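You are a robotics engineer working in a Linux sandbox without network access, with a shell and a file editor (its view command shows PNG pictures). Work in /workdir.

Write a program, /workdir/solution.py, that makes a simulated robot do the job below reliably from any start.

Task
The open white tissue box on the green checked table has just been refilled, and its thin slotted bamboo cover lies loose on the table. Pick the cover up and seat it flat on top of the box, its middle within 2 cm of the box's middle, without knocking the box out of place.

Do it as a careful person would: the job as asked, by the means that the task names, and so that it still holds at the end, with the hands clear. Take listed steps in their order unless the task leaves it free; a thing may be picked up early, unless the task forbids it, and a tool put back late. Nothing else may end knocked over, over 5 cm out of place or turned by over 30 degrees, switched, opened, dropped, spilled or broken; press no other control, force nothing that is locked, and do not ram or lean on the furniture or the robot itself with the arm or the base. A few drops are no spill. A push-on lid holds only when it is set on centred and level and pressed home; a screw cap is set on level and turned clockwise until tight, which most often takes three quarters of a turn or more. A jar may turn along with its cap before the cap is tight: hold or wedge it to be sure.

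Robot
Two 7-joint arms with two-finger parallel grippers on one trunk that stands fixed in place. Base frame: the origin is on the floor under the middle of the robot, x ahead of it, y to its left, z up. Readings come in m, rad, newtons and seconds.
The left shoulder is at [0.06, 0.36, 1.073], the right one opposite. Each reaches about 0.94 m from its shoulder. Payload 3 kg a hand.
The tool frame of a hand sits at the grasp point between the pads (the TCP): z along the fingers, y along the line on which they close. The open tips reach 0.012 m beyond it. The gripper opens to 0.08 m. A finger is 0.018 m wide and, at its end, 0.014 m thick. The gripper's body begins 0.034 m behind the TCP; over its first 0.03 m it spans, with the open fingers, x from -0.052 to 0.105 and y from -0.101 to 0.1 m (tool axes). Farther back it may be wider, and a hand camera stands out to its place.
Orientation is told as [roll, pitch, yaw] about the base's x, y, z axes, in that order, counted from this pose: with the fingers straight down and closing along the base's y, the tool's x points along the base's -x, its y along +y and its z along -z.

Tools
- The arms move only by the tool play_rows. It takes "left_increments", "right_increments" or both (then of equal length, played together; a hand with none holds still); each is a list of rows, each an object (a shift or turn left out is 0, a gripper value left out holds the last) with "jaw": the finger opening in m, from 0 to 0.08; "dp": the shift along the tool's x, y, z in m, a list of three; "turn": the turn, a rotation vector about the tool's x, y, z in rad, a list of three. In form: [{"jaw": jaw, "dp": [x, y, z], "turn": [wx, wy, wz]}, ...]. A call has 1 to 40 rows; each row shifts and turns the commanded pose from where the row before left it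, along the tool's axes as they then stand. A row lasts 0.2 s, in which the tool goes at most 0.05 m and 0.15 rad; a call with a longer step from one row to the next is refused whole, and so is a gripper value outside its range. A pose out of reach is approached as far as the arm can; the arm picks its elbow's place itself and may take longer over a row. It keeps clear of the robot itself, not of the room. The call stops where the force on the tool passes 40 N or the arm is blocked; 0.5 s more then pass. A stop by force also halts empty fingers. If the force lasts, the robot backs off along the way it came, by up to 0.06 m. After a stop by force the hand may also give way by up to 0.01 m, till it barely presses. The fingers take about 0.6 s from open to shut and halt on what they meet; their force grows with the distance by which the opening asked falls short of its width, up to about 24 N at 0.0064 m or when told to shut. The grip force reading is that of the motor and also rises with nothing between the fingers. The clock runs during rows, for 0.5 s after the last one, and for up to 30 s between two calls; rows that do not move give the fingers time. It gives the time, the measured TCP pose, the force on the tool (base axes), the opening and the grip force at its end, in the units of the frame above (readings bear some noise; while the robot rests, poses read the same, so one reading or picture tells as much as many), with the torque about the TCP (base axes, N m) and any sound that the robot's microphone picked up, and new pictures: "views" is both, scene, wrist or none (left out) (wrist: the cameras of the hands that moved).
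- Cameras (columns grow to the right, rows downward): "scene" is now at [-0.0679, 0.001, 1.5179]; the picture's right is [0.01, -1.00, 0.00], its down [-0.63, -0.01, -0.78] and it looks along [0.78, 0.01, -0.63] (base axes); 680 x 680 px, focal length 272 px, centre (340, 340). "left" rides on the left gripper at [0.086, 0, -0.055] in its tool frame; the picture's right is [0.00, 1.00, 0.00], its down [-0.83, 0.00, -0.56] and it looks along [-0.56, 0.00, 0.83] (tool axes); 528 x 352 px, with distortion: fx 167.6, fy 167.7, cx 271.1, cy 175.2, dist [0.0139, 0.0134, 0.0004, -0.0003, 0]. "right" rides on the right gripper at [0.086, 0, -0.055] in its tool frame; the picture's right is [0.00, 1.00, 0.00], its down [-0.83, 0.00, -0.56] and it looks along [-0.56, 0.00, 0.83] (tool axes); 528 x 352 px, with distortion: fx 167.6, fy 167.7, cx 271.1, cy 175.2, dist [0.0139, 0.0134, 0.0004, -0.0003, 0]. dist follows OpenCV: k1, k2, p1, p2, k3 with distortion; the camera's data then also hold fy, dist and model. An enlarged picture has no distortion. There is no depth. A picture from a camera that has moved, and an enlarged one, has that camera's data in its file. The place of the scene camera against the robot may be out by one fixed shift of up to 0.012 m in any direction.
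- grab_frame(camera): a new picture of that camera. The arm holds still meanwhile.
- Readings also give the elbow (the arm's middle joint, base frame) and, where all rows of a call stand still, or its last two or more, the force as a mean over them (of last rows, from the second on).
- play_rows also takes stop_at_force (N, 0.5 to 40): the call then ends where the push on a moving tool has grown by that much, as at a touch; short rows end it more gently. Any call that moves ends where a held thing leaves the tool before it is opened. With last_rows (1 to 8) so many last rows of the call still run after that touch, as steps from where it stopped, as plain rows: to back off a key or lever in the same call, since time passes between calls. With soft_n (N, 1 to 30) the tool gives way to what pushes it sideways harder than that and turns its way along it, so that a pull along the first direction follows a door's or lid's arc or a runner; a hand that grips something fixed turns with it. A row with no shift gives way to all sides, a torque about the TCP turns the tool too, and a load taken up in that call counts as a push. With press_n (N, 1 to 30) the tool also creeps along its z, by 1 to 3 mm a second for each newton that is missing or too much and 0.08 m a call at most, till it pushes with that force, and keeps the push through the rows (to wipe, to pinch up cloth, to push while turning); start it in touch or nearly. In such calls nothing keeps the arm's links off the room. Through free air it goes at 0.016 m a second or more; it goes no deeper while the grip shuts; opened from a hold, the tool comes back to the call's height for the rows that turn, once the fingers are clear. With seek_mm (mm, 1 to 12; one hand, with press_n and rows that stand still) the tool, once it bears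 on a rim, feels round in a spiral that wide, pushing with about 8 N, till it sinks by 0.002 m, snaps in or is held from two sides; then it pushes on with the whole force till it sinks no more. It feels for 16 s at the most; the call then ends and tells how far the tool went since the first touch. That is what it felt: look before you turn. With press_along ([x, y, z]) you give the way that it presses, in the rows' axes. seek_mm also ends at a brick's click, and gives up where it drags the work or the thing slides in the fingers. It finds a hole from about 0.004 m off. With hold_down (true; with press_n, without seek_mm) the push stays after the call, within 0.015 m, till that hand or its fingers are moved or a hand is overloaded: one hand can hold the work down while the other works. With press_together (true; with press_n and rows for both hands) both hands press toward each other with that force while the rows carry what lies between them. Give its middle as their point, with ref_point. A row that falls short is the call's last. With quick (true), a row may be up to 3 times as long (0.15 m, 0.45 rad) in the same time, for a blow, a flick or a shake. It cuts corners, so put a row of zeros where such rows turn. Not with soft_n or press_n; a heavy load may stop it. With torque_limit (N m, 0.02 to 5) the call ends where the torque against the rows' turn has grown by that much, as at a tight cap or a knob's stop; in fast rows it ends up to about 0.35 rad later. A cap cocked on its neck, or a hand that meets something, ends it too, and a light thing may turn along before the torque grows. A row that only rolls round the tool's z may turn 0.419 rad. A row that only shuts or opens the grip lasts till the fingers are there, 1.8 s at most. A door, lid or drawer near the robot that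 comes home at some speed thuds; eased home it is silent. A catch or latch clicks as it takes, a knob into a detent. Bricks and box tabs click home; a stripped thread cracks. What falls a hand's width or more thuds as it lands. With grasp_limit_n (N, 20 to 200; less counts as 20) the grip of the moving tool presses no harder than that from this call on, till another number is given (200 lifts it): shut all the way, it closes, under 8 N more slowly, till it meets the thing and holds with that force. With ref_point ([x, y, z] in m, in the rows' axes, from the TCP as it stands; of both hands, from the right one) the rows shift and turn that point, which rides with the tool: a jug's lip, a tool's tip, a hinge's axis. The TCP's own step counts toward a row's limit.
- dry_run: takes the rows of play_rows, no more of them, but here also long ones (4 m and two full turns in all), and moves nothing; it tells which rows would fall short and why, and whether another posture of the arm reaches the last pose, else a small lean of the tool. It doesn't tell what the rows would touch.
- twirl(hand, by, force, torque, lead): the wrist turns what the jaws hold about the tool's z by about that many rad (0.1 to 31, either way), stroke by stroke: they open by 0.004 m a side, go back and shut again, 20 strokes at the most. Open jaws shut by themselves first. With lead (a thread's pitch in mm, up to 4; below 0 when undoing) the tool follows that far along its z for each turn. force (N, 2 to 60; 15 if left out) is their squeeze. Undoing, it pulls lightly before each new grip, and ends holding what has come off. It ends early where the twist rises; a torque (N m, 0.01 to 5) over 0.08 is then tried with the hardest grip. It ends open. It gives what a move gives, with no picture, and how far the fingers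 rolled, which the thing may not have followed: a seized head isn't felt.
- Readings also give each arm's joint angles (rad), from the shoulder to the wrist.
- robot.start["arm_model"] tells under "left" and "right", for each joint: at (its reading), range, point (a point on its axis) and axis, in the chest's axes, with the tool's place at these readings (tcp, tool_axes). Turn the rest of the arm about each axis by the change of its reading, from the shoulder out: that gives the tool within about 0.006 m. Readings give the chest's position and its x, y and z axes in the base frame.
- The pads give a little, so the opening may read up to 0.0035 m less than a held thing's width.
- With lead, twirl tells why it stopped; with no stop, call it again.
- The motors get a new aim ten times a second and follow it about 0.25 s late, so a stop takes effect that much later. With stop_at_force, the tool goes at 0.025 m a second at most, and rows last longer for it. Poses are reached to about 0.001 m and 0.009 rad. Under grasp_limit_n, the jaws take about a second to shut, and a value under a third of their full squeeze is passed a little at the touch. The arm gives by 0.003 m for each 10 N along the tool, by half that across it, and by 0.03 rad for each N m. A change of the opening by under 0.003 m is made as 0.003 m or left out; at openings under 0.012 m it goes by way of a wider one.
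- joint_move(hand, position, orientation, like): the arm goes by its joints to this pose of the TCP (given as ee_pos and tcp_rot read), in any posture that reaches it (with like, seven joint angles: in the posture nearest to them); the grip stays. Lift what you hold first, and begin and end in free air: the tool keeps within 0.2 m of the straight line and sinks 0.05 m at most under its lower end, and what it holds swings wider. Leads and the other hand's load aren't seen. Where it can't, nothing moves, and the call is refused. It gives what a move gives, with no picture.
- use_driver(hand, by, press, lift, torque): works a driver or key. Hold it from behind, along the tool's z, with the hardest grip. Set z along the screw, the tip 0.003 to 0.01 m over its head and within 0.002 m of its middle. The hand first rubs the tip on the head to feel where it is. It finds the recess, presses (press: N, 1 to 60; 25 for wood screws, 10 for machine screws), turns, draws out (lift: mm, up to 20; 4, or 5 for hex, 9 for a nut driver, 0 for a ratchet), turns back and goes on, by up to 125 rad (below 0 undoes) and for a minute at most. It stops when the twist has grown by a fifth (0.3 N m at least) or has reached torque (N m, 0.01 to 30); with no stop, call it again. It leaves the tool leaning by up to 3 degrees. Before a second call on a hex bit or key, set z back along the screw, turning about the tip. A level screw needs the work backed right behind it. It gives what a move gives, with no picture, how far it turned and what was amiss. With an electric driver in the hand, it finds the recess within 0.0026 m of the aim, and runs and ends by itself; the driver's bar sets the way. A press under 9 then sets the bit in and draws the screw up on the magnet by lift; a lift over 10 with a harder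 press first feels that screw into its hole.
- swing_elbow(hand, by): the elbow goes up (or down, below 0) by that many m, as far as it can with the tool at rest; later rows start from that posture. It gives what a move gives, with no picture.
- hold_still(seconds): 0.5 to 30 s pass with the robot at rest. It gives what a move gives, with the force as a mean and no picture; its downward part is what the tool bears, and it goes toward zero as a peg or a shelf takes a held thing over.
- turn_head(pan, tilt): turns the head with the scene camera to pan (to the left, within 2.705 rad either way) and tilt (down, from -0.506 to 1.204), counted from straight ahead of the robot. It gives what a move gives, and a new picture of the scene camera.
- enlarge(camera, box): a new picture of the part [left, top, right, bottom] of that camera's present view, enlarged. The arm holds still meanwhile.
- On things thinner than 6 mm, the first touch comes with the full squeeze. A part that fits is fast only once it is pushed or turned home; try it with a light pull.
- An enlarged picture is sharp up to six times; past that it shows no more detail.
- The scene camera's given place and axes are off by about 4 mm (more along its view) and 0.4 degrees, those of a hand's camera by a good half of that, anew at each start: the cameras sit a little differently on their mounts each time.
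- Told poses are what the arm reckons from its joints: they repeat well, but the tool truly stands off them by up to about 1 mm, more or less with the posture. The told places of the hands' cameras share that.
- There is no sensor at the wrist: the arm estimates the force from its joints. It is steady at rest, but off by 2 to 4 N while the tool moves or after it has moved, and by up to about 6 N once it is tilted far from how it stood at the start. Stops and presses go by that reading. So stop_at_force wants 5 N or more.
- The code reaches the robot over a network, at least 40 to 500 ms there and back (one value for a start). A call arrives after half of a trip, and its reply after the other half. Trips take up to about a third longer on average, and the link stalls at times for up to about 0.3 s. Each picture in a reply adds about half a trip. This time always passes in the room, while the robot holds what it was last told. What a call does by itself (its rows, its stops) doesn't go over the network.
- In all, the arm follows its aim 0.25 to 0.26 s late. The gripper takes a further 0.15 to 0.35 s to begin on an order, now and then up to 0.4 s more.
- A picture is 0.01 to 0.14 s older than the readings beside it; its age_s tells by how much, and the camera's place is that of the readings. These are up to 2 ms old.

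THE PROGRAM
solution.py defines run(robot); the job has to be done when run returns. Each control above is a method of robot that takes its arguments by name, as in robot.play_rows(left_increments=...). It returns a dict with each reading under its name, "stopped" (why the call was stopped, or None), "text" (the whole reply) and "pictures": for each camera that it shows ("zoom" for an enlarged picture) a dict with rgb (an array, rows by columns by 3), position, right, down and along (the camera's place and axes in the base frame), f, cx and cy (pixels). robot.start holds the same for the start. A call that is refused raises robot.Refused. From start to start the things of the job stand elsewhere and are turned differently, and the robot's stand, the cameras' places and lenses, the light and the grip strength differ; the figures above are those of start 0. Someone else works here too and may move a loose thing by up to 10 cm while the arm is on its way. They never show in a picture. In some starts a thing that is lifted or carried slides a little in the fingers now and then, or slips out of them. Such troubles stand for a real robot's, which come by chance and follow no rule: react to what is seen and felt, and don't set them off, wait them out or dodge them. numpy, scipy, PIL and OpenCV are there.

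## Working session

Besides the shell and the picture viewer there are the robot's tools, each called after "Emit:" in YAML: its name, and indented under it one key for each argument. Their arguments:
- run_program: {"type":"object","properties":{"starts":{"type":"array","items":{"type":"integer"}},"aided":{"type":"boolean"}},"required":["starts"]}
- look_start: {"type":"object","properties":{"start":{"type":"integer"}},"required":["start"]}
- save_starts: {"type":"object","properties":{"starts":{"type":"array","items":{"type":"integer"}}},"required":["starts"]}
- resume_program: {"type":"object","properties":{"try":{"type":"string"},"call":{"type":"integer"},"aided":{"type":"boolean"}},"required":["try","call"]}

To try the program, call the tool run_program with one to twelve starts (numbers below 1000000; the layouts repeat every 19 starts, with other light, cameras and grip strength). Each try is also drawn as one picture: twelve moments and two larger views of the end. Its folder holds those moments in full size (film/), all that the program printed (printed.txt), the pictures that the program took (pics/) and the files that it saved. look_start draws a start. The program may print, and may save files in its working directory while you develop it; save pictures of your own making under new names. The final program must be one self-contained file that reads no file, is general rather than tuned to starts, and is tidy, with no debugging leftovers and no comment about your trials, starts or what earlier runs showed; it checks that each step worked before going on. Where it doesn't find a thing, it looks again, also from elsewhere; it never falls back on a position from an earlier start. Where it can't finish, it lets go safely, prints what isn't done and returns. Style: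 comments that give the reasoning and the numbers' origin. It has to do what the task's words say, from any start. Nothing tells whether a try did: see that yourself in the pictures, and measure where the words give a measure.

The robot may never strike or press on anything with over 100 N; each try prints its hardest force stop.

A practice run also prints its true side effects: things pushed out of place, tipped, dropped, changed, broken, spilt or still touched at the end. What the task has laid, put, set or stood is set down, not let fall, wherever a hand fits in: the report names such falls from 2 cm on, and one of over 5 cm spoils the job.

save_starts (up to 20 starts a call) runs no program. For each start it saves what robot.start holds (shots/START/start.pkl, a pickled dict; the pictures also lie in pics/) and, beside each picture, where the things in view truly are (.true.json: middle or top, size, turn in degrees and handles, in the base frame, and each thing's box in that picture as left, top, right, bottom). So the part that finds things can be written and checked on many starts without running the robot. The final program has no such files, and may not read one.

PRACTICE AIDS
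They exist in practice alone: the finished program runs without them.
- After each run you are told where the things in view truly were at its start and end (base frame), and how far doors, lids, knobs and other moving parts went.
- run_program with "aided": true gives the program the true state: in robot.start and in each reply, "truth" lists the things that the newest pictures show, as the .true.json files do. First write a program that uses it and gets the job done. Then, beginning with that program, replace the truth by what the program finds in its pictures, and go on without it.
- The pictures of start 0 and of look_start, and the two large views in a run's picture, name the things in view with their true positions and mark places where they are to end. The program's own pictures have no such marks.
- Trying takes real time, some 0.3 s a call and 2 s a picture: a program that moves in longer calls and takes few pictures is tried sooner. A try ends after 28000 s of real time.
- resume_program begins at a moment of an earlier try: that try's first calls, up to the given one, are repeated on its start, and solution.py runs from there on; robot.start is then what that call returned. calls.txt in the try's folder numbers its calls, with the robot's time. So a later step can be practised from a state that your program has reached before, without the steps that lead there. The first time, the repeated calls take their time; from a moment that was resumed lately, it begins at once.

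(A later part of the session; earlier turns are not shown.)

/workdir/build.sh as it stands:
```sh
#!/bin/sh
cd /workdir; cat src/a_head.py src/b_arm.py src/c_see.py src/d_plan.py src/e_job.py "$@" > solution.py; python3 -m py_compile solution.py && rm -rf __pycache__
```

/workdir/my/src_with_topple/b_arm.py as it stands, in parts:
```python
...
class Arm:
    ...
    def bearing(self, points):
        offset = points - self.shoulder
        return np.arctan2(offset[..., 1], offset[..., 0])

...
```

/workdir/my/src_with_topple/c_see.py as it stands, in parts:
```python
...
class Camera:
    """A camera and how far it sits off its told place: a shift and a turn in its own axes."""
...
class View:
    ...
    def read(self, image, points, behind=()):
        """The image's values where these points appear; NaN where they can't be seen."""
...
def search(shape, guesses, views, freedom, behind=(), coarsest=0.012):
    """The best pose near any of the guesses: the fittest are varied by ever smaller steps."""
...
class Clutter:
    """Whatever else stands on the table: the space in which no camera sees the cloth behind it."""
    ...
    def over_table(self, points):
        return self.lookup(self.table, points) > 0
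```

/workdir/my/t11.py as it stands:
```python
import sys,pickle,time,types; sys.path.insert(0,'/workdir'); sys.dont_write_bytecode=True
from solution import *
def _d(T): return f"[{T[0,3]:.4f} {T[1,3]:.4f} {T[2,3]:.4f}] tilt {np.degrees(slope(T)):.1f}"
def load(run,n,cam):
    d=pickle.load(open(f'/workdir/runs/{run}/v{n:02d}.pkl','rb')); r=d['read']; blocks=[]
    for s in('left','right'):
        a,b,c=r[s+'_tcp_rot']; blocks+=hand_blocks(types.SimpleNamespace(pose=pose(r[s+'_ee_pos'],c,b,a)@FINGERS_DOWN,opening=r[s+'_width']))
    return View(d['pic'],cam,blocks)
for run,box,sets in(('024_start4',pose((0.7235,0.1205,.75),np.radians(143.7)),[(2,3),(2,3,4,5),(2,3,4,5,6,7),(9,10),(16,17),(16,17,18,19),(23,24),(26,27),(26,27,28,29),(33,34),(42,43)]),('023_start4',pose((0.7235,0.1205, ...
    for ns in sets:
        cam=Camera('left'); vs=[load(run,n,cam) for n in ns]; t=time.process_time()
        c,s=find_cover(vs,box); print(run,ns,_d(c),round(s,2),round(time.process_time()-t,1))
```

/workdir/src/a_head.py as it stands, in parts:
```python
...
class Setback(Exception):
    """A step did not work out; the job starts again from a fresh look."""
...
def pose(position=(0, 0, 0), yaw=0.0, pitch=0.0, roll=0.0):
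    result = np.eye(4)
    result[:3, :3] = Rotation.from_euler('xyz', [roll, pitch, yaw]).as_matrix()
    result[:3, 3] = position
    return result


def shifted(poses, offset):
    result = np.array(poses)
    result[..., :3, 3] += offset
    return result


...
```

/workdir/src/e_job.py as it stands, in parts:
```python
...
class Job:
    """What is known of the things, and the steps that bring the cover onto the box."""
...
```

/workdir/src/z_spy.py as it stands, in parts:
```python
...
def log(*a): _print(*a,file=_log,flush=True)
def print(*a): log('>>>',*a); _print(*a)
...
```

Emit:
resume_program:
  try: "026_start30"
  call: 24
  aided: true

```text
start 30: the program ran to its end; ended at 129 s after 44 calls; force stops 0; side effects: none; picture: runs/028_start30/film.png
truly, at the start (base frame, m): bamboo tissue box cover middle [0.894, 0.201, 0.754], turned -45.0 degrees; tissue box middle [0.839, -0.01, 0.812], turned -45.0 degrees; leather handbag middle [0.518, 0.489, 0.837], turned 52.0 degrees
truly, at the end (base frame, m): bamboo tissue box cover middle [0.837, -0.011, 0.879], turned -45.0 degrees; tissue box middle [0.838, -0.011, 0.812], turned -45.0 degrees
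truly, parts that move: wipe pack lid turns from 0 (shut) to 150 (open) degrees: -0 at the start, -0 to -0 on the way, -0 at the end; menu cover turns from 0 (shut) to 175 (open) degrees: -0 at the start, -0 to -0 on the way, -0 at the end
Done: the cover lies flat on the box, 1 mm off its middle.
```

Emit:
resume_program:
  try: "023_start4"
  call: 89
  aided: true

```text
start 4: the program ran to its end; ended at 248 s after 46 calls; force stops 0; side effects: none; picture: runs/029_start4/film.png
truly, at the start (base frame, m): bamboo tissue box cover middle [0.838, 0.226, 0.754], turned -45.0 degrees; tissue box middle [0.724, 0.122, 0.812], turned -36.0 degrees; leather handbag middle [0.518, 0.489, 0.837], turned 52.0 degrees; menu cover middle [0.766, 0.659, 0.774], turned to -0.0 degrees (shut 0.0, open 175.0); menu book middle [0.762, 0.657, 0.762], turned -60.0 degrees
truly, at the end (base frame, m): bamboo tissue box cover middle [0.723, 0.116, 0.879], turned -34.0 degrees; tissue box middle [0.722, 0.118, 0.812], turned -34.0 degrees
truly, parts that move: menu cover turns from 0 (shut) to 175 (open) degrees: -0 at the start, -0 to -0 on the way, -0 at the end; wipe pack lid turns from 0 (shut) to 150 (open) degrees: -0 at the start, -0 to -0 on the way, -0 at the end
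Done: the cover lies flat on the box, 2 mm off its middle.
```

Emit:
resume_program:
  try: "023_start11"
  call: 105
  aided: true

```text
start 11: the program ran to its end; ended at 299 s after 45 calls; force stops 0; side effects: none; picture: runs/030_start11/film.png
truly, at the start (base frame, m): bamboo tissue box cover middle [0.894, 0.201, 0.754], turned -45.0 degrees; tissue box middle [0.839, -0.01, 0.812], turned -45.0 degrees; leather handbag middle [0.518, 0.489, 0.837], turned 52.0 degrees
truly, at the end (base frame, m): bamboo tissue box cover middle [0.838, -0.011, 0.879], turned -44.0 degrees; tissue box middle [0.838, -0.01, 0.812], turned -45.0 degrees
truly, parts that move: wipe pack lid turns from 0 (shut) to 150 (open) degrees: -0 at the start, -0 to -0 on the way, -0 at the end
Done: the cover lies flat on the box, 2 mm off its middle.
```

```bash
cd /workdir && for r in 028_start30 029_start4 030_start11; do echo "== $r"; grep -E "survey scene|drag|feel|transfer left cost|>>>" runs/$r/log.txt | cut -c1-190; done
```

```text
== 028_start30
  v01 call 1 t=44.4 survey scene [('cover', [0.868, 0.108, 0.816], -49.0, 59), ('e box', [0.838, -0.01, 0.812], -45.0, 0)]
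     transfer left cost 5.6 tip [ 0.075 -0.002] lean -25 off [0. 0.]
     drag left cost 22.2 [0.7972 0.1529 0.8783] yaw -44.4 tilt 20.0 -> [0.7572 0.2222 0.8783] yaw -44.4 tilt 20.0
     drag right none
     feel 6 N, ended [-0.3 -0.2  0.5] from goal
  v04 call 13 t=76.0 survey scene [('cover', [0.875, 0.131, 0.754], -43.0, 0), ('e box', [0.838, -0.011, 0.812], -45.0, 0)]
     transfer left cost 4.2 tip [-0.075  0.   ] lean -0 off [0. 0.]
     feel 6 N, ended [-0.2 -0.2  3.3] from goal
     feel 5 N, ended [0.1 0.3 9.3] from goal
  v13 call 40 t=121.1 survey scene [('cover', [0.837, -0.011, 0.879], -45.0, 0), ('e box', [0.838, -0.011, 0.812], -45.0, 0)]
>>> Done: the cover lies flat on the box, 1 mm off its middle.
== 029_start4
  v01 call 1 t=154.3 survey scene [('cover', [0.803, 0.148, 0.812], -36.0, 90), ('e box', [0.724, 0.122, 0.812], -36.0, 0)]
     drag left cost 45.6 [0.7561 0.1958 0.8870] yaw 144.3 tilt 0.0 -> [0.7161 0.2651 0.8870] yaw 144.3 tilt 0.0
     drag right none
     feel 6 N, ended [0.7 0.6 6.2] from goal
  v04 call 14 t=193.3 survey scene [('cover', [0.78, 0.242, 0.754], -34.0, 180), ('e box', [0.722, 0.118, 0.812], -34.0, 0)]
     transfer left cost 3.5 tip [0.075 0.001] lean 10 off [0. 0.]
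     feel 6 N, ended [0.1 0.5 3. ] from goal
     feel 5 N, ended [ 0.5 -0.6 10. ] from goal
  v13 call 42 t=241.0 survey scene [('cover', [0.723, 0.116, 0.879], -34.0, 180), ('e box', [0.722, 0.118, 0.812], -34.0, 0)]
>>> Done: the cover lies flat on the box, 2 mm off its middle.
== 030_start11
  v01 call 2 t=207.1 survey scene [('cover', [0.869, 0.094, 0.812], -39.0, 90), ('e box', [0.838, -0.01, 0.812], -45.0, 0)]
     drag left cost 46.7 [0.8185 0.1474 0.8888] yaw -38.9 tilt 20.0 -> [0.7785 0.2166 0.8888] yaw -38.9 tilt 20.0
     drag right none
     feel 6 N, ended [0.7 0.6 6.6] from goal
  v04 call 14 t=239.9 survey scene []
     transfer left cost 3.1 tip [-0.075  0.   ] lean -0 off [0. 0.]
     feel 6 N, ended [ 0.1 -0.5  3.3] from goal
     feel 5 N, ended [ 0.5 -0.3  8.6] from goal
  v13 call 41 t=290.3 survey scene [('cover', [0.838, -0.011, 0.879], -44.0, 180), ('e box', [0.838, -0.01, 0.812], -45.0, 0)]
>>> Done: the cover lies flat on the box, 2 mm off its middle.
```

```bash
cd /workdir && cat > src/z_branch.py <<'EOF'


# development only: one made-up setback while the cover is held, then a wrong belief about the box's place
_check=Job.check_box; _place=Job.place; _n=[0]
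def _check_once(self):
    Job.check_box=_check; _n[0]=1
    raise Setback('made up, with the cover held')
def _place_wrong(self,seat):
    if _n[0]==1:
        _n[0]=2
        rng=np.random.default_rng(int(self.robot.start['pictures']['scene']['rgb'][:50].astype(int).sum()))
        a=self.arm.bearing(self.box[:3,3])+np.pi+rng.uniform(-1,1); d=rng.uniform(0.04,0.1)*np.array([np.cos(a),np.sin(a),0])
        turn=pose(yaw=rng.uniform(-.3,.3)); log('BELIEF off by',d)
        seat=shifted(seat@turn,d); self.box=shifted(self.box@turn,d); self.box_in_scene=shifted(self.box_in_scene@turn,d)
    return _place(self,seat)
Job.check_box=_check_once; Job.place=_place_wrong
EOF
./build.sh src/z_spy.py src/z_branch.py
```

```text
(no output)
```

Emit:
run_program:
  starts: [19,21,26,24,31,35]
  aided: true

```text
start 19: the program ran to its end; ended at 166 s after 80 calls; force stops 0; side effects: none; picture: runs/031_start19/film.png
truly, at the start (base frame, m): bamboo tissue box cover middle [0.604, 0.25, 0.754], turned -45.0 degrees; tissue box middle [0.865, 0.031, 0.812], turned -50.0 degrees; leather handbag middle [0.518, 0.489, 0.837], turned 52.0 degrees
truly, at the end (base frame, m): bamboo tissue box cover middle [0.863, 0.028, 0.879], turned -49.0 degrees; tissue box middle [0.865, 0.031, 0.812], turned -50.0 degrees
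truly, parts that move: wipe pack lid turns from 0 (shut) to 150 (open) degrees: -0 at the start, -0 to -0 on the way, -0 at the end; menu cover turns from 0 (shut) to 175 (open) degrees: -0 at the start, -0 to -0 on the way, -0 at the end
Setback: made up, with the cover held.
Setback: the cover is no longer where it was.
Done: the cover lies flat on the box, 3 mm off its middle.

start 21: the program ran to its end; ended at 1137 s after 349 calls; force stops 0; side effects: tissues1 cover on the floor; tissues1 cover was dropped, not set down; picture: runs/031_start21/film.png
truly, at the start (base frame, m): bamboo tissue box cover middle [0.645, 0.256, 0.754], turned -45.0 degrees; tissue box middle [0.924, -0.079, 0.812], turned -49.0 degrees; leather handbag middle [0.518, 0.489, 0.837], turned 52.0 degrees
truly, at the end (base frame, m): bamboo tissue box cover middle [0.513, 0.153, 0.004], turned -22.0 degrees; tissue box middle [0.924, -0.079, 0.812], turned -49.0 degrees; leather handbag middle [0.518, 0.489, 0.837], turned 52.0 degrees
truly, parts that move: wipe pack lid turns from 0 (shut) to 150 (open) degrees: -0 at the start, -0 to -0 on the way, -0 at the end
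Setback: a move of the left arm ended early (stopped in row 23 (left hand): the held thing left the tool; the commanded pose is now the measured one).
Setback: a move of the right arm ended early (stopped in row 6 (right hand): the held thing left the tool; the commanded pose is now the measured one).
Setback: a move of the right arm ended early (stopped in row 5 (right hand): the held thing left the tool; the commanded pose is now the measured one).
Setback: the cover is no longer where it was.
Setback: a move of the right arm ended early (stopped in row 4 (right hand): the held thing left the tool; the commanded pose is now the measured one).
Setback: a move of the right arm ended early (stopped in row 5 (right hand): the held thing left the tool; the commanded pose is now the measured one).
Setback: the cover is no longer where it was.
Setback: a move of the right arm ended early (stopped in row 7 (right hand): the held thing left the tool; the commanded pose is now the measured one).
Setback: the cover was not found.
Setback: the cover was not found.
Setback: the cover was not found.
Setback: the cover was not found.
Setback: the cover was not found.
Setback: the cover was not found.
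Setback: the cover was not found.
Setback: the cover was not found.
Setback: the cover was not found.
Setback: the cover was not found.
Setback: the cover was not found.
Setback: the cover was not found.
Setback: the cover was not found.
Not done: the cover is not seated on the box.

start 26: the program ran to its end; ended at 1133 s after 332 calls; force stops 0; side effects: tissues1 cover on the floor; tissues1 cover was dropped, not set down; picture: runs/031_start26/film.png
truly, at the start (base frame, m): bamboo tissue box cover middle [0.846, 0.212, 0.754], turned -45.0 degrees; tissue box middle [0.747, 0.089, 0.812], turned 144.0 degrees; leather handbag middle [0.483, 0.525, 0.837], turned 52.0 degrees; menu cover middle [0.731, 0.695, 0.774], turned to -0.0 degrees (shut 0.0, open 175.0); menu book middle [0.727, 0.693, 0.762], turned -60.0 degrees
truly, at the end (base frame, m): 
truly, parts that move: menu cover turns from 0 (shut) to 175 (open) degrees: -0 at the start, -0 to -0 on the way, -0 at the end; wipe pack lid turns from 0 (shut) to 150 (open) degrees: -0 at the start, -0 to -0 on the way, -0 at the end
Setback: made up, with the cover held.
Setback: the cover was not found.
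Setback: the cover was not found.
Setback: the cover was not found.
Setback: the cover was not found.
Setback: the cover was not found.
Setback: the cover was not found.
Setback: the cover was not found.
Setback: the cover was not found.
Setback: the cover was not found.
Setback: the cover was not found.
Setback: the cover was not found.
Setback: the cover was not found.
Setback: the cover was not found.
Setback: the cover was not found.
Setback: the cover was not found.
Setback: the cover was not found.
Setback: the cover was not found.
Setback: the cover was not found.
Setback: the cover was not found.
Not done: the cover is not seated on the box.

start 24: the program ran to its end; ended at 114 s after 67 calls; force stops 0; side effects: none; picture: runs/031_start24/film.png
truly, at the start (base frame, m): bamboo tissue box cover middle [0.675, 0.298, 0.754], turned -45.0 degrees; tissue box middle [0.774, 0.059, 0.812], turned 127.0 degrees; leather handbag middle [0.483, 0.525, 0.837], turned 52.0 degrees
truly, at the end (base frame, m): bamboo tissue box cover middle [0.775, 0.058, 0.879], turned -53.0 degrees; tissue box middle [0.774, 0.059, 0.812], turned 127.0 degrees
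truly, parts that move: wipe pack lid turns from 0 (shut) to 150 (open) degrees: -0 at the start, -0 to -0 on the way, -0 at the end; menu cover turns from 0 (shut) to 175 (open) degrees: -0 at the start, -0 to -0 on the way, -0 at the end
Setback: made up, with the cover held.
Done: the cover lies flat on the box, 1 mm off its middle.

start 31: the program ran to its end; ended at 242 s after 118 calls; force stops 0; side effects: none; picture: runs/031_start31/film.png
truly, at the start (base frame, m): bamboo tissue box cover middle [0.681, 0.162, 0.754], turned -45.0 degrees; tissue box middle [0.886, 0.066, 0.812], turned 51.0 degrees; leather handbag middle [0.554, 0.454, 0.837], turned 52.0 degrees
truly, at the end (base frame, m): bamboo tissue box cover middle [0.888, 0.068, 0.879], turned 51.0 degrees; tissue box middle [0.887, 0.065, 0.812], turned 51.0 degrees
truly, parts that move: wipe pack lid turns from 0 (shut) to 150 (open) degrees: -0 at the start, -0 to -0 on the way, -0 at the end; menu cover turns from 0 (shut) to 175 (open) degrees: -0 at the start, -0 to -0 on the way, -0 at the end
Setback: the cover is no longer where it was.
Setback: made up, with the cover held.
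Done: the cover lies flat on the box, 4 mm off its middle.

start 35: the program ran to its end; ended at 257 s after 136 calls; force stops 0; side effects: none; picture: runs/031_start35/film.png
truly, at the start (base frame, m): bamboo tissue box cover middle [0.697, 0.27, 0.754], turned -45.0 degrees; tissue box middle [0.878, 0.094, 0.812], turned 36.0 degrees; leather handbag middle [0.554, 0.454, 0.837], turned 52.0 degrees
truly, at the end (base frame, m): bamboo tissue box cover middle [0.882, 0.085, 0.879], turned -143.0 degrees; tissue box middle [0.879, 0.092, 0.812], turned 37.0 degrees
truly, parts that move: wipe pack lid turns from 0 (shut) to 150 (open) degrees: -0 at the start, -0 to -0 on the way, -0 at the end; menu cover turns from 0 (shut) to 175 (open) degrees: -0 at the start, -0 to -0 on the way, -0 at the end
Setback: a move of the left arm ended early (stopped in row 5 (left hand): the held thing left the tool; the commanded pose is now the measured one).
Setback: a move of the left arm ended early (stopped in row 3 (left hand): the held thing left the tool; the commanded pose is now the measured one).
Setback: the cover is no longer where it was.
Setback: made up, with the cover held.
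Setback: a move of the left arm ended early (stopped in row 12 (left hand): the held thing left the tool; the commanded pose is now the measured one).
Done: the cover lies flat on the box, 7 mm off its middle.
```

```bash
cd /workdir && for r in 031_start21 031_start26; do echo "== $r"; grep -E "survey scene|drag|feel|transfer|>>>|BELIEF|check_|with_cover|stop:" runs/$r/log.txt | grep -v "changed by as much" | cut -c1-180 | awk '/not found/{n++} n<1' ; done
```

```text
== 031_start21
  v01 call 3 t=5.0 survey scene [('cover', [0.645, 0.256, 0.754], -45.0, 0), ('e box', [0.924, -0.079, 0.812], -49.0, 0)]
     transfer left cost 17.3 tip [ 0.075 -0.002] lean -30 off [ 0.07 -0.  ]
     transfer right none
  v04 call 10 t=27.4 check_cover left [('cover', [0.645, 0.256, 0.754], -45.0, 0), ('e box', [0.924, -0.079, 0.812], -49.0, 0)]
  v05 call 12 t=30.5 check_cover left [('cover', [0.645, 0.256, 0.754], -45.0, 0), ('e box', [0.924, -0.079, 0.812], -49.0, 0)]
     feel 6 N, ended [0.4 0.4 3.6] from goal
  v06 call 15 t=35.9 check_cover left [('cover', [0.645, 0.256, 0.754], -45.0, 0), ('e box', [0.924, -0.079, 0.812], -49.0, 0)]
     with_cover_at 0.920
  v07 call 20 t=45.0 check_grip left [('cover', [0.646, 0.255, 0.924], -45.0, 0), ('e box', [0.924, -0.079, 0.812], -49.0, 0)]
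   stop: stopped in row 23 (left hand): the held thing left the tool; the commanded pose is now the measured one
>>> Setback: a move of the left arm ended early (stopped in row 23 (left hand): the held thing left the tool; the commanded pose is now the measured one).
  v08 call 25 t=58.8 survey scene [('cover', [0.807, 0.138, 0.754], -161.0, 0), ('e box', [0.924, -0.079, 0.812], -49.0, 0)]
     transfer left none
     transfer right cost 14.1 tip [0.03  0.038] lean -30 off [0.    0.035]
  v11 call 33 t=85.7 check_cover right [('cover', [0.807, 0.138, 0.754], -161.0, 0), ('e box', [0.924, -0.079, 0.812], -49.0, 0)]
  v12 call 35 t=88.7 check_cover right [('cover', [0.807, 0.138, 0.754], -161.0, 0), ('e box', [0.924, -0.079, 0.812], -49.0, 0)]
     feel 6 N, ended [-0.1  0.2  3. ] from goal
  v13 call 38 t=94.0 check_cover right [('cover', [0.807, 0.138, 0.754], -161.0, 0), ('e box', [0.924, -0.079, 0.812], -49.0, 0)]
     with_cover_at 0.920
   stop: stopped in row 6 (right hand): the held thing left the tool; the commanded pose is now the measured one
>>> Setback: a move of the right arm ended early (stopped in row 6 (right hand): the held thing left the tool; the commanded pose is now the measured one).
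  v14 call 46 t=113.0 survey scene [('cover', [0.798, 0.132, 0.754], -165.0, 0), ('e box', [0.924, -0.079, 0.812], -49.0, 0)]
     transfer left cost 16.6 tip [ 0.075 -0.002] lean -30 off [0.07 0.  ]
     transfer right cost 14.8 tip [0.03  0.038] lean -30 off [0.    0.035]
  v17 call 53 t=136.3 check_cover right [('cover', [0.798, 0.132, 0.754], -165.0, 0), ('e box', [0.924, -0.079, 0.812], -49.0, 0)]
  v18 call 55 t=139.6 check_cover right [('cover', [0.798, 0.132, 0.754], -165.0, 0), ('e box', [0.924, -0.079, 0.812], -49.0, 0)]
     feel 6 N, ended [-0.3  0.2  2.8] from goal
  v19 call 58 t=145.1 check_cover right [('cover', [0.798, 0.132, 0.754], -165.0, 0), ('e box', [0.924, -0.079, 0.812], -49.0, 0)]
     with_cover_at 0.920
   stop: stopped in row 5 (right hand): the held thing left the tool; the commanded pose is now the measured one
>>> Setback: a move of the right arm ended early (stopped in row 5 (right hand): the held thing left the tool; the commanded pose is now the measured one).
  v20 call 66 t=163.7 survey scene [('cover', [0.791, 0.128, 0.754], -168.0, 0), ('e box', [0.924, -0.079, 0.812], -49.0, 0)]
     transfer left cost 16.6 tip [ 0.075 -0.002] lean -30 off [0.07 0.  ]
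     transfer right cost 10.8 tip [-0.075  0.001] lean 20 off [0.    0.025]
  v23 call 73 t=184.5 check_cover right [('cover', [0.791, 0.128, 0.754], -168.0, 0), ('e box', [0.924, -0.079, 0.812], -49.0, 0)]
  v24 call 75 t=187.7 check_cover right [('cover', [0.791, 0.128, 0.754], -168.0, 0), ('e box', [0.924, -0.079, 0.812], -49.0, 0)]
     feel 6 N, ended [ 0.5 -0.2  3.2] from goal
  v25 call 78 t=193.0 check_cover right [('cover', [0.791, 0.128, 0.754], -168.0, 0), ('e box', [0.924, -0.079, 0.812], -49.0, 0)]
>>> Setback: the cover is no longer where it was.
  v26 call 81 t=201.3 survey scene [('cover', [0.791, 0.128, 0.754], -168.0, 0), ('e box', [0.924, -0.079, 0.812], -49.0, 0)]
     transfer left cost 16.6 tip [ 0.075 -0.002] lean -30 off [ 0.07 -0.  ]
     transfer right cost 6.8 tip [ 0.075 -0.002] lean -30 off [0. 0.]
  v29 call 88 t=221.8 check_cover right [('cover', [0.791, 0.128, 0.754], -168.0, 0), ('e box', [0.924, -0.079, 0.812], -49.0, 0)]
  v30 call 90 t=225.0 check_cover right [('cover', [0.791, 0.128, 0.754], -168.0, 0), ('e box', [0.924, -0.079, 0.812], -49.0, 0)]
     feel 6 N, ended [0.7 0.5 3. ] from goal
  v31 call 93 t=230.5 check_cover right [('cover', [0.791, 0.128, 0.754], -168.0, 0), ('e box', [0.924, -0.079, 0.812], -49.0, 0)]
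     with_cover_at 0.920
   stop: stopped in row 4 (right hand): the held thing left the tool; the commanded pose is now the measured one
>>> Setback: a move of the right arm ended early (stopped in row 4 (right hand): the held thing left the tool; the commanded pose is now the measured one).
  v32 call 101 t=246.8 survey scene [('cover', [0.78, 0.122, 0.754], -171.0, 0), ('e box', [0.924, -0.079, 0.812], -49.0, 0)]
     transfer left cost 18.6 tip [ 0.075 -0.002] lean -30 off [ 0.07 -0.  ]
     transfer right cost 8.8 tip [ 0.075 -0.002] lean -30 off [0. 0.]
  v35 call 108 t=268.2 check_cover right [('cover', [0.78, 0.122, 0.754], -171.0, 0), ('e box', [0.924, -0.079, 0.812], -49.0, 0)]
  v36 call 110 t=271.4 check_cover right [('cover', [0.78, 0.122, 0.754], -171.0, 0), ('e box', [0.924, -0.079, 0.812], -49.0, 0)]
     feel 6 N, ended [-0.  1.  3.] from goal
  v37 call 113 t=276.5 check_cover right [('cover', [0.78, 0.122, 0.754], -171.0, 0), ('e box', [0.924, -0.079, 0.812], -49.0, 0)]
     with_cover_at 0.920
   stop: stopped in row 5 (right hand): the held thing left the tool; the commanded pose is now the measured one
>>> Setback: a move of the right arm ended early (stopped in row 5 (right hand): the held thing left the tool; the commanded pose is now the measured one).
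  v38 call 121 t=293.1 survey scene [('cover', [0.763, 0.122, 0.754], -165.0, 0), ('e box', [0.924, -0.079, 0.812], -49.0, 0)]
     transfer left cost 17.6 tip [ 0.075 -0.002] lean -30 off [0.07 0.  ]
     transfer right cost 10.9 tip [-0.075  0.001] lean 20 off [-0.     0.025]
  v41 call 128 t=314.1 check_cover right [('cover', [0.763, 0.122, 0.754], -165.0, 0), ('e box', [0.924, -0.079, 0.812], -49.0, 0)]
  v42 call 130 t=317.3 check_cover right [('cover', [0.763, 0.122, 0.754], -165.0, 0), ('e box', [0.924, -0.079, 0.812], -49.0, 0)]
     feel 6 N, ended [ 0.6 -0.3  2.9] from goal
  v43 call 133 t=322.7 check_cover right [('cover', [0.763, 0.122, 0.754], -165.0, 0), ('e box', [0.924, -0.079, 0.812], -49.0, 0)]
>>> Setback: the cover is no longer where it was.
  v44 call 137 t=332.5 survey scene [('cover', [0.763, 0.122, 0.754], -165.0, 0), ('e box', [0.924, -0.079, 0.812], -49.0, 0)]
     transfer left cost 17.6 tip [ 0.075 -0.002] lean -30 off [ 0.07 -0.  ]
     transfer right cost 8.7 tip [ 0.075 -0.002] lean -30 off [0. 0.]
  v47 call 144 t=353.3 check_cover right [('cover', [0.763, 0.122, 0.754], -165.0, 0), ('e box', [0.924, -0.079, 0.812], -49.0, 0)]
  v48 call 146 t=356.4 check_cover right [('cover', [0.763, 0.122, 0.754], -165.0, 0), ('e box', [0.924, -0.079, 0.812], -49.0, 0)]
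     feel 6 N, ended [-0.1  0.1  3. ] from goal
  v49 call 149 t=361.7 check_cover right [('cover', [0.763, 0.122, 0.754], -165.0, 0), ('e box', [0.924, -0.079, 0.812], -49.0, 0)]
     with_cover_at 0.920
  v50 call 154 t=371.0 check_grip right [('cover', [0.761, 0.121, 0.925], -165.0, 0), ('e box', [0.924, -0.079, 0.812], -49.0, 0)]
   stop: stopped in row 7 (right hand): the held thing left the tool; the commanded pose is now the measured one
>>> Setback: a move of the right arm ended early (stopped in row 7 (right hand): the held thing left the tool; the commanded pose is now the measured one).
  v51 call 161 t=394.6 survey scene [('cover', [0.513, 0.153, 0.004], -22.0, 0), ('e box', [0.924, -0.079, 0.812], -49.0, 0)]
== 031_start26
  v01 call 3 t=4.8 survey scene [('cover', [0.846, 0.212, 0.754], -45.0, 0), ('e box', [0.747, 0.089, 0.812], 144.0, 0)]
     transfer left cost 1.1 tip [-0.01   0.038] lean 10 off [0. 0.]
     transfer right none
  v04 call 10 t=20.9 check_cover left [('cover', [0.846, 0.212, 0.754], -45.0, 0), ('e box', [0.747, 0.089, 0.812], 144.0, 0)]
  v05 call 12 t=23.6 check_cover left [('cover', [0.846, 0.212, 0.754], -45.0, 0), ('e box', [0.747, 0.089, 0.812], 144.0, 0)]
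     feel 6 N, ended [0.  0.5 3.5] from goal
  v06 call 15 t=28.2 check_cover left [('cover', [0.846, 0.212, 0.754], -45.0, 0), ('e box', [0.747, 0.089, 0.812], 144.0, 0)]
     with_cover_at 0.920
  v07 call 20 t=36.4 check_grip left [('cover', [0.846, 0.212, 0.924], -45.0, 0), ('e box', [0.747, 0.089, 0.812], 144.0, 0)]
  v08 call 22 t=39.6 check_grip left [('cover', [0.746, 0.09, 0.909], -36.0, 0), ('e box', [0.747, 0.089, 0.812], 144.0, 0)]
>>> Setback: made up, with the cover held.
     with_cover_at 0.955
     feel 5 N, ended [ 0.1 -0.4 10.2] from goal
  v09 call 31 t=59.5 survey scene [('cover', [0.846, 0.213, 0.754], -45.0, 0), ('e box', [0.747, 0.089, 0.812], 144.0, 0)]
     transfer left cost 2.5 tip [0.02  0.038] lean 20 off [0. 0.]
     transfer right none
  v12 call 38 t=75.0 check_cover left [('cover', [0.846, 0.213, 0.754], -45.0, 0), ('e box', [0.747, 0.089, 0.812], 144.0, 0)]
  v13 call 40 t=77.7 check_cover left [('cover', [0.846, 0.213, 0.754], -45.0, 0), ('e box', [0.747, 0.089, 0.812], 144.0, 0)]
     feel 6 N, ended [0.6 0.6 3.3] from goal
  v14 call 43 t=82.9 check_cover left [('cover', [0.846, 0.213, 0.754], -45.0, 0), ('e box', [0.747, 0.089, 0.812], 144.0, 0)]
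BELIEF off by [-0.076 -0.029  0.   ]
     with_cover_at 0.920
  v15 call 48 t=91.1 check_grip left [('cover', [0.847, 0.213, 0.924], -45.0, 0), ('e box', [0.747, 0.089, 0.812], 144.0, 0)]
  v16 call 50 t=94.9 check_grip left [('cover', [0.671, 0.06, 0.909], -22.0, 0), ('e box', [0.747, 0.089, 0.812], 144.0, 0)]
  v17 call 51 t=94.9 check_box scene [('cover', [0.671, 0.06, 0.91], -22.0, 0), ('e box', [0.747, 0.089, 0.812], 144.0, 0)]
     check_box False [0.6689 0.0601 0.7500] yaw 158.6 tilt 0.0
     feel 5 N, ended [ 0.5 -0.3 10. ] from goal
  v18 call 58 t=108.6 survey scene []
```

View /workdir/runs/031_start21/film.png

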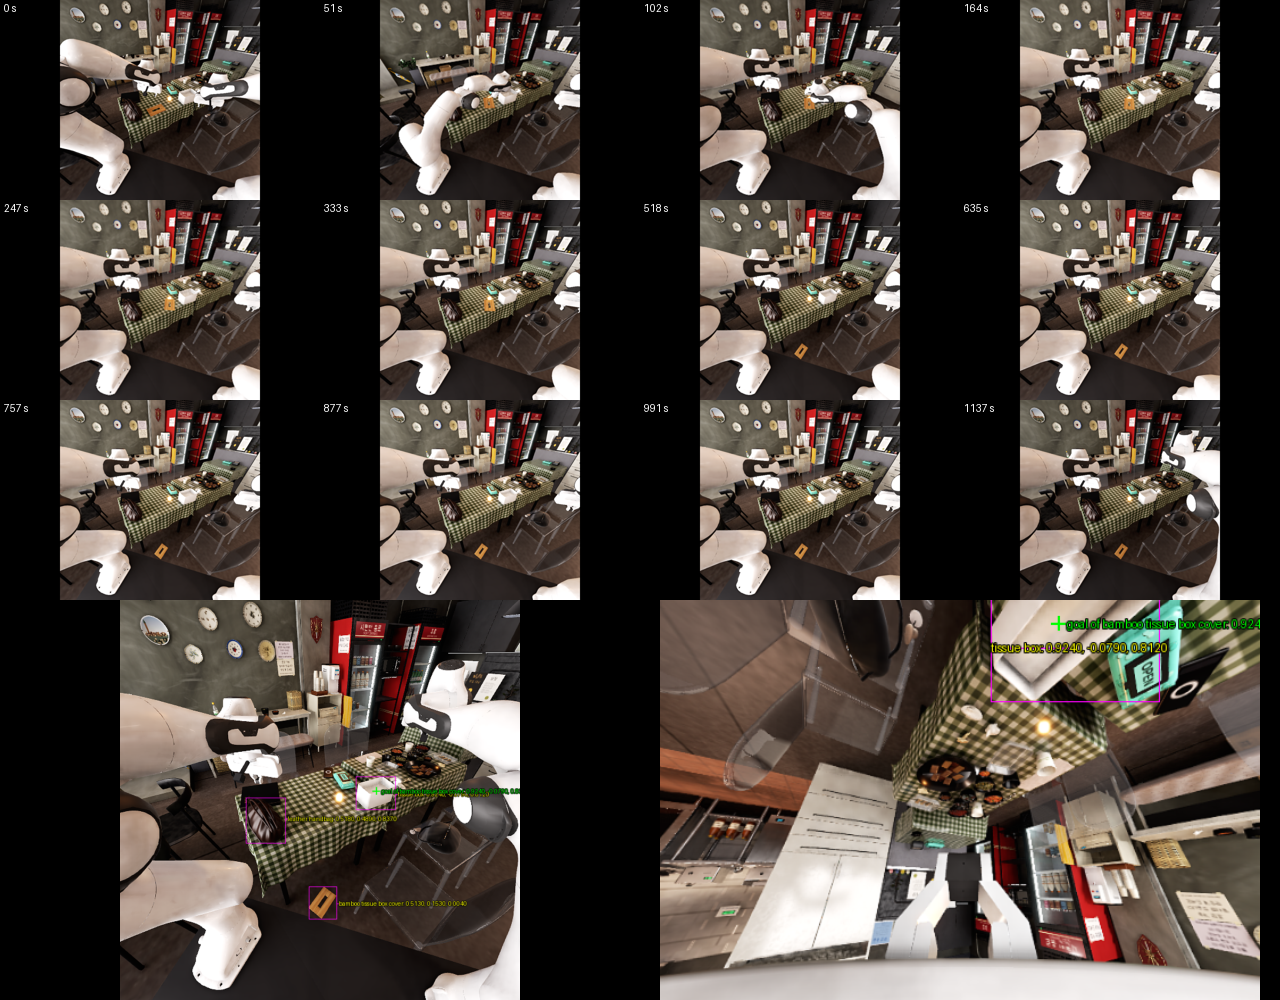

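```bash
cd /workdir && cat > my/slipstat.py <<'EOF'
import glob,re,collections
tot=collections.Counter(); rows=[]
for f in sorted(glob.glob('runs/02[0-36]_*/log.txt')+glob.glob('runs/031_*/log.txt')):
    phase=None; c=collections.Counter(); ev=[]
    for line in open(f):
        if 'set_jaws 0.0000 -> 0.04' in line: phase='lift'; c['lift']+=1
        elif 'check_grip' in line and phase=='lift': phase='carry'; c['carry']+=1
        elif 'check_grip' in line and phase=='carry': phase='lower'
        elif 'DROP' in line: c['carry']-=1; phase=None
        elif '>>> Setback' in line and ('left the tool' in line or 'slipped' in line):
            c['slip '+str(phase)]+=1; m=re.search(r'row (\d+)',line); ev.append((phase,m and m[1]))
        elif '>>> Setback: the cover is no longer' in line: c['moved']+=1
    tot['runs']+=1
    if ev: tot+=c; tot['slip runs']+=1; print(f.split('/')[1],ev)
print(tot)
EOF
python3 my/slipstat.py; grep -B3 "no longer" runs/031_start21/log.txt | cut -c1-150; grep -h -B2 "no longer" runs/02[0-36]_*/log.txt runs/031_*/log.txt | grep track | awk '{print $NF}' | sort | tr '\n' ' '; grep -A3 BELIEF runs/031_*/log.txt | grep BELIEF;  grep "check_box [TF]" runs/031_*/log.txt
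python3 - <<'EOF'
import pickle,numpy as np
from PIL import Image
L=lambda r,n: pickle.load(open(f'runs/{r}/v{n:02d}.pkl','rb'))['pic']['rgb'].astype('uint8')
W=np.zeros((1056,1208,3),'uint8')
W[:680,:680]=L('031_start26',17); W[:352,680:]=L('031_start26',15); W[352:704,680:]=L('031_start26',16); W[704:,680:]=L('031_start21',25); W[704:,:528]=L('031_start21',50)
Image.fromarray(W).save('my/boxcheck.png')
EOF
```

```text
020_start40 [('lift', '5'), ('carry', '5'), ('lift', '5')]
020_start41 [('lift', '5')]
020_start43 [('lift', '3'), ('lift', '5')]
020_start47 [('lift', '5')]
021_start51 [('lift', '4')]
021_start54 [('lift', '6')]
021_start64 [('lift', '5'), ('lift', '5')]
022_start12 [('lift', '3'), ('carry', '27')]
022_start14 [('lift', '5'), ('lift', '4'), ('lift', '4')]
022_start3 [('lift', '3')]
022_start8 [('lift', '5')]
023_start11 [('lift', '4'), ('carry', '5'), ('lift', '5'), ('lift', '5')]
023_start2 [('lift', '4')]
023_start4 [('lift', '9'), ('lift', '5'), ('lift', '4')]
023_start5 [('lift', '5')]
023_start9 [('lift', '3'), ('lift', '5')]
026_start10 [('lift', '6'), ('lift', '5')]
026_start18 [('lift', '4')]
026_start23 [('lift', '5')]
031_start21 [('carry', '23'), ('lift', '6'), ('lift', '5'), ('lift', '4'), ('lift', '5'), ('carry', '7')]
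031_start35 [('lift', '5'), ('lift', '3'), ('carry', '12')]
Counter({'lift': 73, 'runs': 54, 'slip lift': 36, 'carry': 25, 'slip runs': 21, 'moved': 11, 'slip carry': 6})
     feel 6 N, ended [ 0.5 -0.2  3.2] from goal
  v25 call 78 t=193.0 check_cover right [('cover', [0.791, 0.128, 0.754], -168.0, 0), ('e box', [0.924, -0.079, 0.812], -49.0, 0)]
     track [0.7927 0.1289 0.7500] yaw 11.9 tilt 0.0 0.67
>>> Setback: the cover is no longer where it was.
--
     feel 6 N, ended [ 0.6 -0.3  2.9] from goal
  v43 call 133 t=322.7 check_cover right [('cover', [0.763, 0.122, 0.754], -165.0, 0), ('e box', [0.924, -0.079, 0.812], -49.0, 0)]
     track [0.7652 0.1239 0.7500] yaw 15.4 tilt 0.0 0.65
>>> Setback: the cover is no longer where it was.
0.22 0.26 0.27 0.28 0.32 0.32 0.33 0.34 0.34 0.40 0.40 0.40 0.44 0.49 0.51 0.62 0.63 0.63 0.65 0.67 0.73 0.98 0.99 runs/031_start19/log.txt:BELIEF off by [-0.019  0.095  0.   ]
runs/031_start24/log.txt:BELIEF off by [-0.061  0.014  0.   ]
runs/031_start26/log.txt:BELIEF off by [-0.076 -0.029  0.   ]
runs/031_start31/log.txt:BELIEF off by [-0.076  0.063  0.   ]
runs/031_start35/log.txt:BELIEF off by [-0.04   0.018  0.   ]
runs/031_start19/log.txt:     check_box True [0.8602 0.0300 0.7500] yaw 130.8 tilt 0.0
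runs/031_start19/log.txt:     check_box False [0.8602 0.0300 0.7500] yaw 130.8 tilt 0.0
runs/031_start24/log.txt:     check_box True [0.7757 0.0602 0.7500] yaw 127.2 tilt 0.0
runs/031_start24/log.txt:     check_box False [0.7757 0.0602 0.7500] yaw 127.2 tilt 0.0
runs/031_start26/log.txt:     check_box False [0.6689 0.0601 0.7500] yaw 158.6 tilt 0.0
runs/031_start31/log.txt:     check_box False [0.8110 0.1307 0.7500] yaw 40.7 tilt 0.0
runs/031_start31/log.txt:     check_box False [0.8869 0.0680 0.7500] yaw 49.9 tilt 0.0
runs/031_start35/log.txt:     check_box False [0.8809 0.0896 0.7500] yaw 37.5 tilt 0.0
```

View /workdir/my/boxcheck.png

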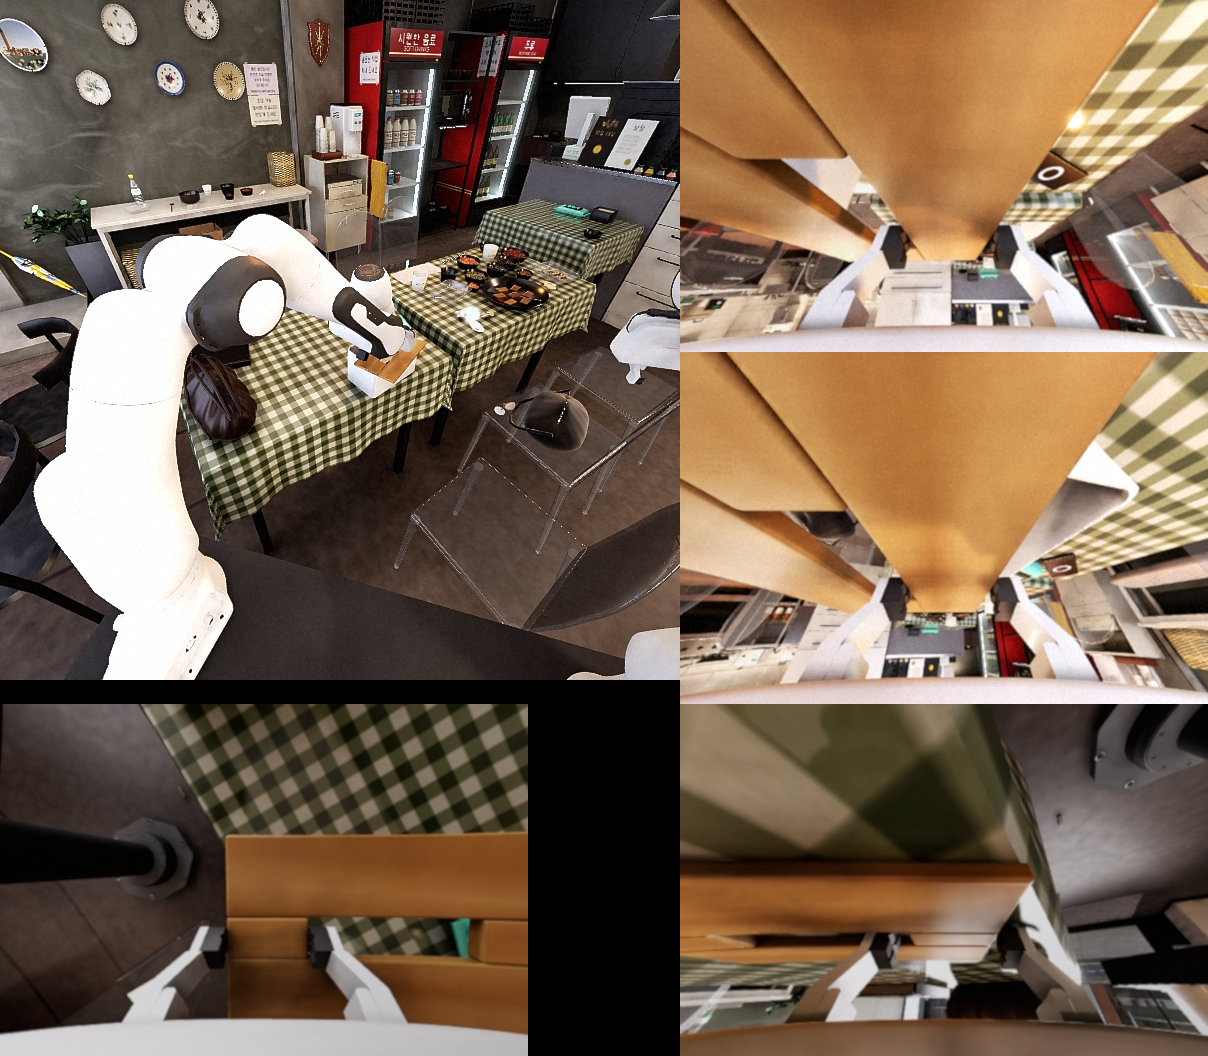

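```bash
cd /workdir && ./build.sh && cat > my/t14.py <<'EOF'
exec(open('/workdir/my/t11.py').read().split('for run,box')[0])
import re
from PIL import Image
def first_survey(run):
    for line in open(f'/workdir/runs/{run}/log.txt'):
        m=re.match(r'\s+find_things box \[(\S+) (\S+) \S+\] yaw (\S+) tilt \S+ \S+ cover \[(\S+) (\S+) \S+\] yaw (\S+)',line)
        if m: last=[float(x) for x in m.groups()]
        if 'transfer' in line: break
    cam=Camera('left'); vs=[load(run,1,Camera('scene'))]+[load(run,n,cam) for n in (2,3)]
    return vs,pose((last[0],last[1],.75),np.radians(last[2])),pose((last[3],last[4],.75),np.radians(last[5]))
if __name__=='__main__':
    rows=[]
    for run in ('031_start21','031_start26','031_start35'):
        vs,box,cover=first_survey(run); cl=Clutter(vs,box,cover); row=[]
        n=400; cells=cl.corner*(1,1,0)+(0,0,.75)+0.003*np.moveaxis(np.indices((n,n,1)),0,-1)[:,:,0]
        tab=cl.over_table(cells); edge=tab^ndimage.binary_erosion(tab)
        for v,k in zip(vs,(1,2,3)):
            p=pickle.load(open(f'/workdir/runs/{run}/v{k:02d}.pkl','rb'))['pic']; rgb=p['rgb'].astype('float32')
            if p.get('dist') is not None: rgb=cv2.undistort(rgb,np.array([[v.focal[0],0,v.centre[0]],[0,v.focal[1],v.centre[1]],[0,0,1]]),np.array(p['dist'],float))
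            im=np.nan_to_num(np.dstack([v.read(rgb[...,c],cells) for c in range(3)])); im[edge]=(255,0,0)
            im[np.abs(cells[...,0]+cells[...,1]-0.74)<0.002]=(0,100,255); row.append(im[::-1,::-1])
        rows.append(np.hstack(row))
    Image.fromarray(np.vstack(rows).astype('uint8')).save('/workdir/my/table.png')
EOF
python3 my/t14.py
```

```text
(no output)
```

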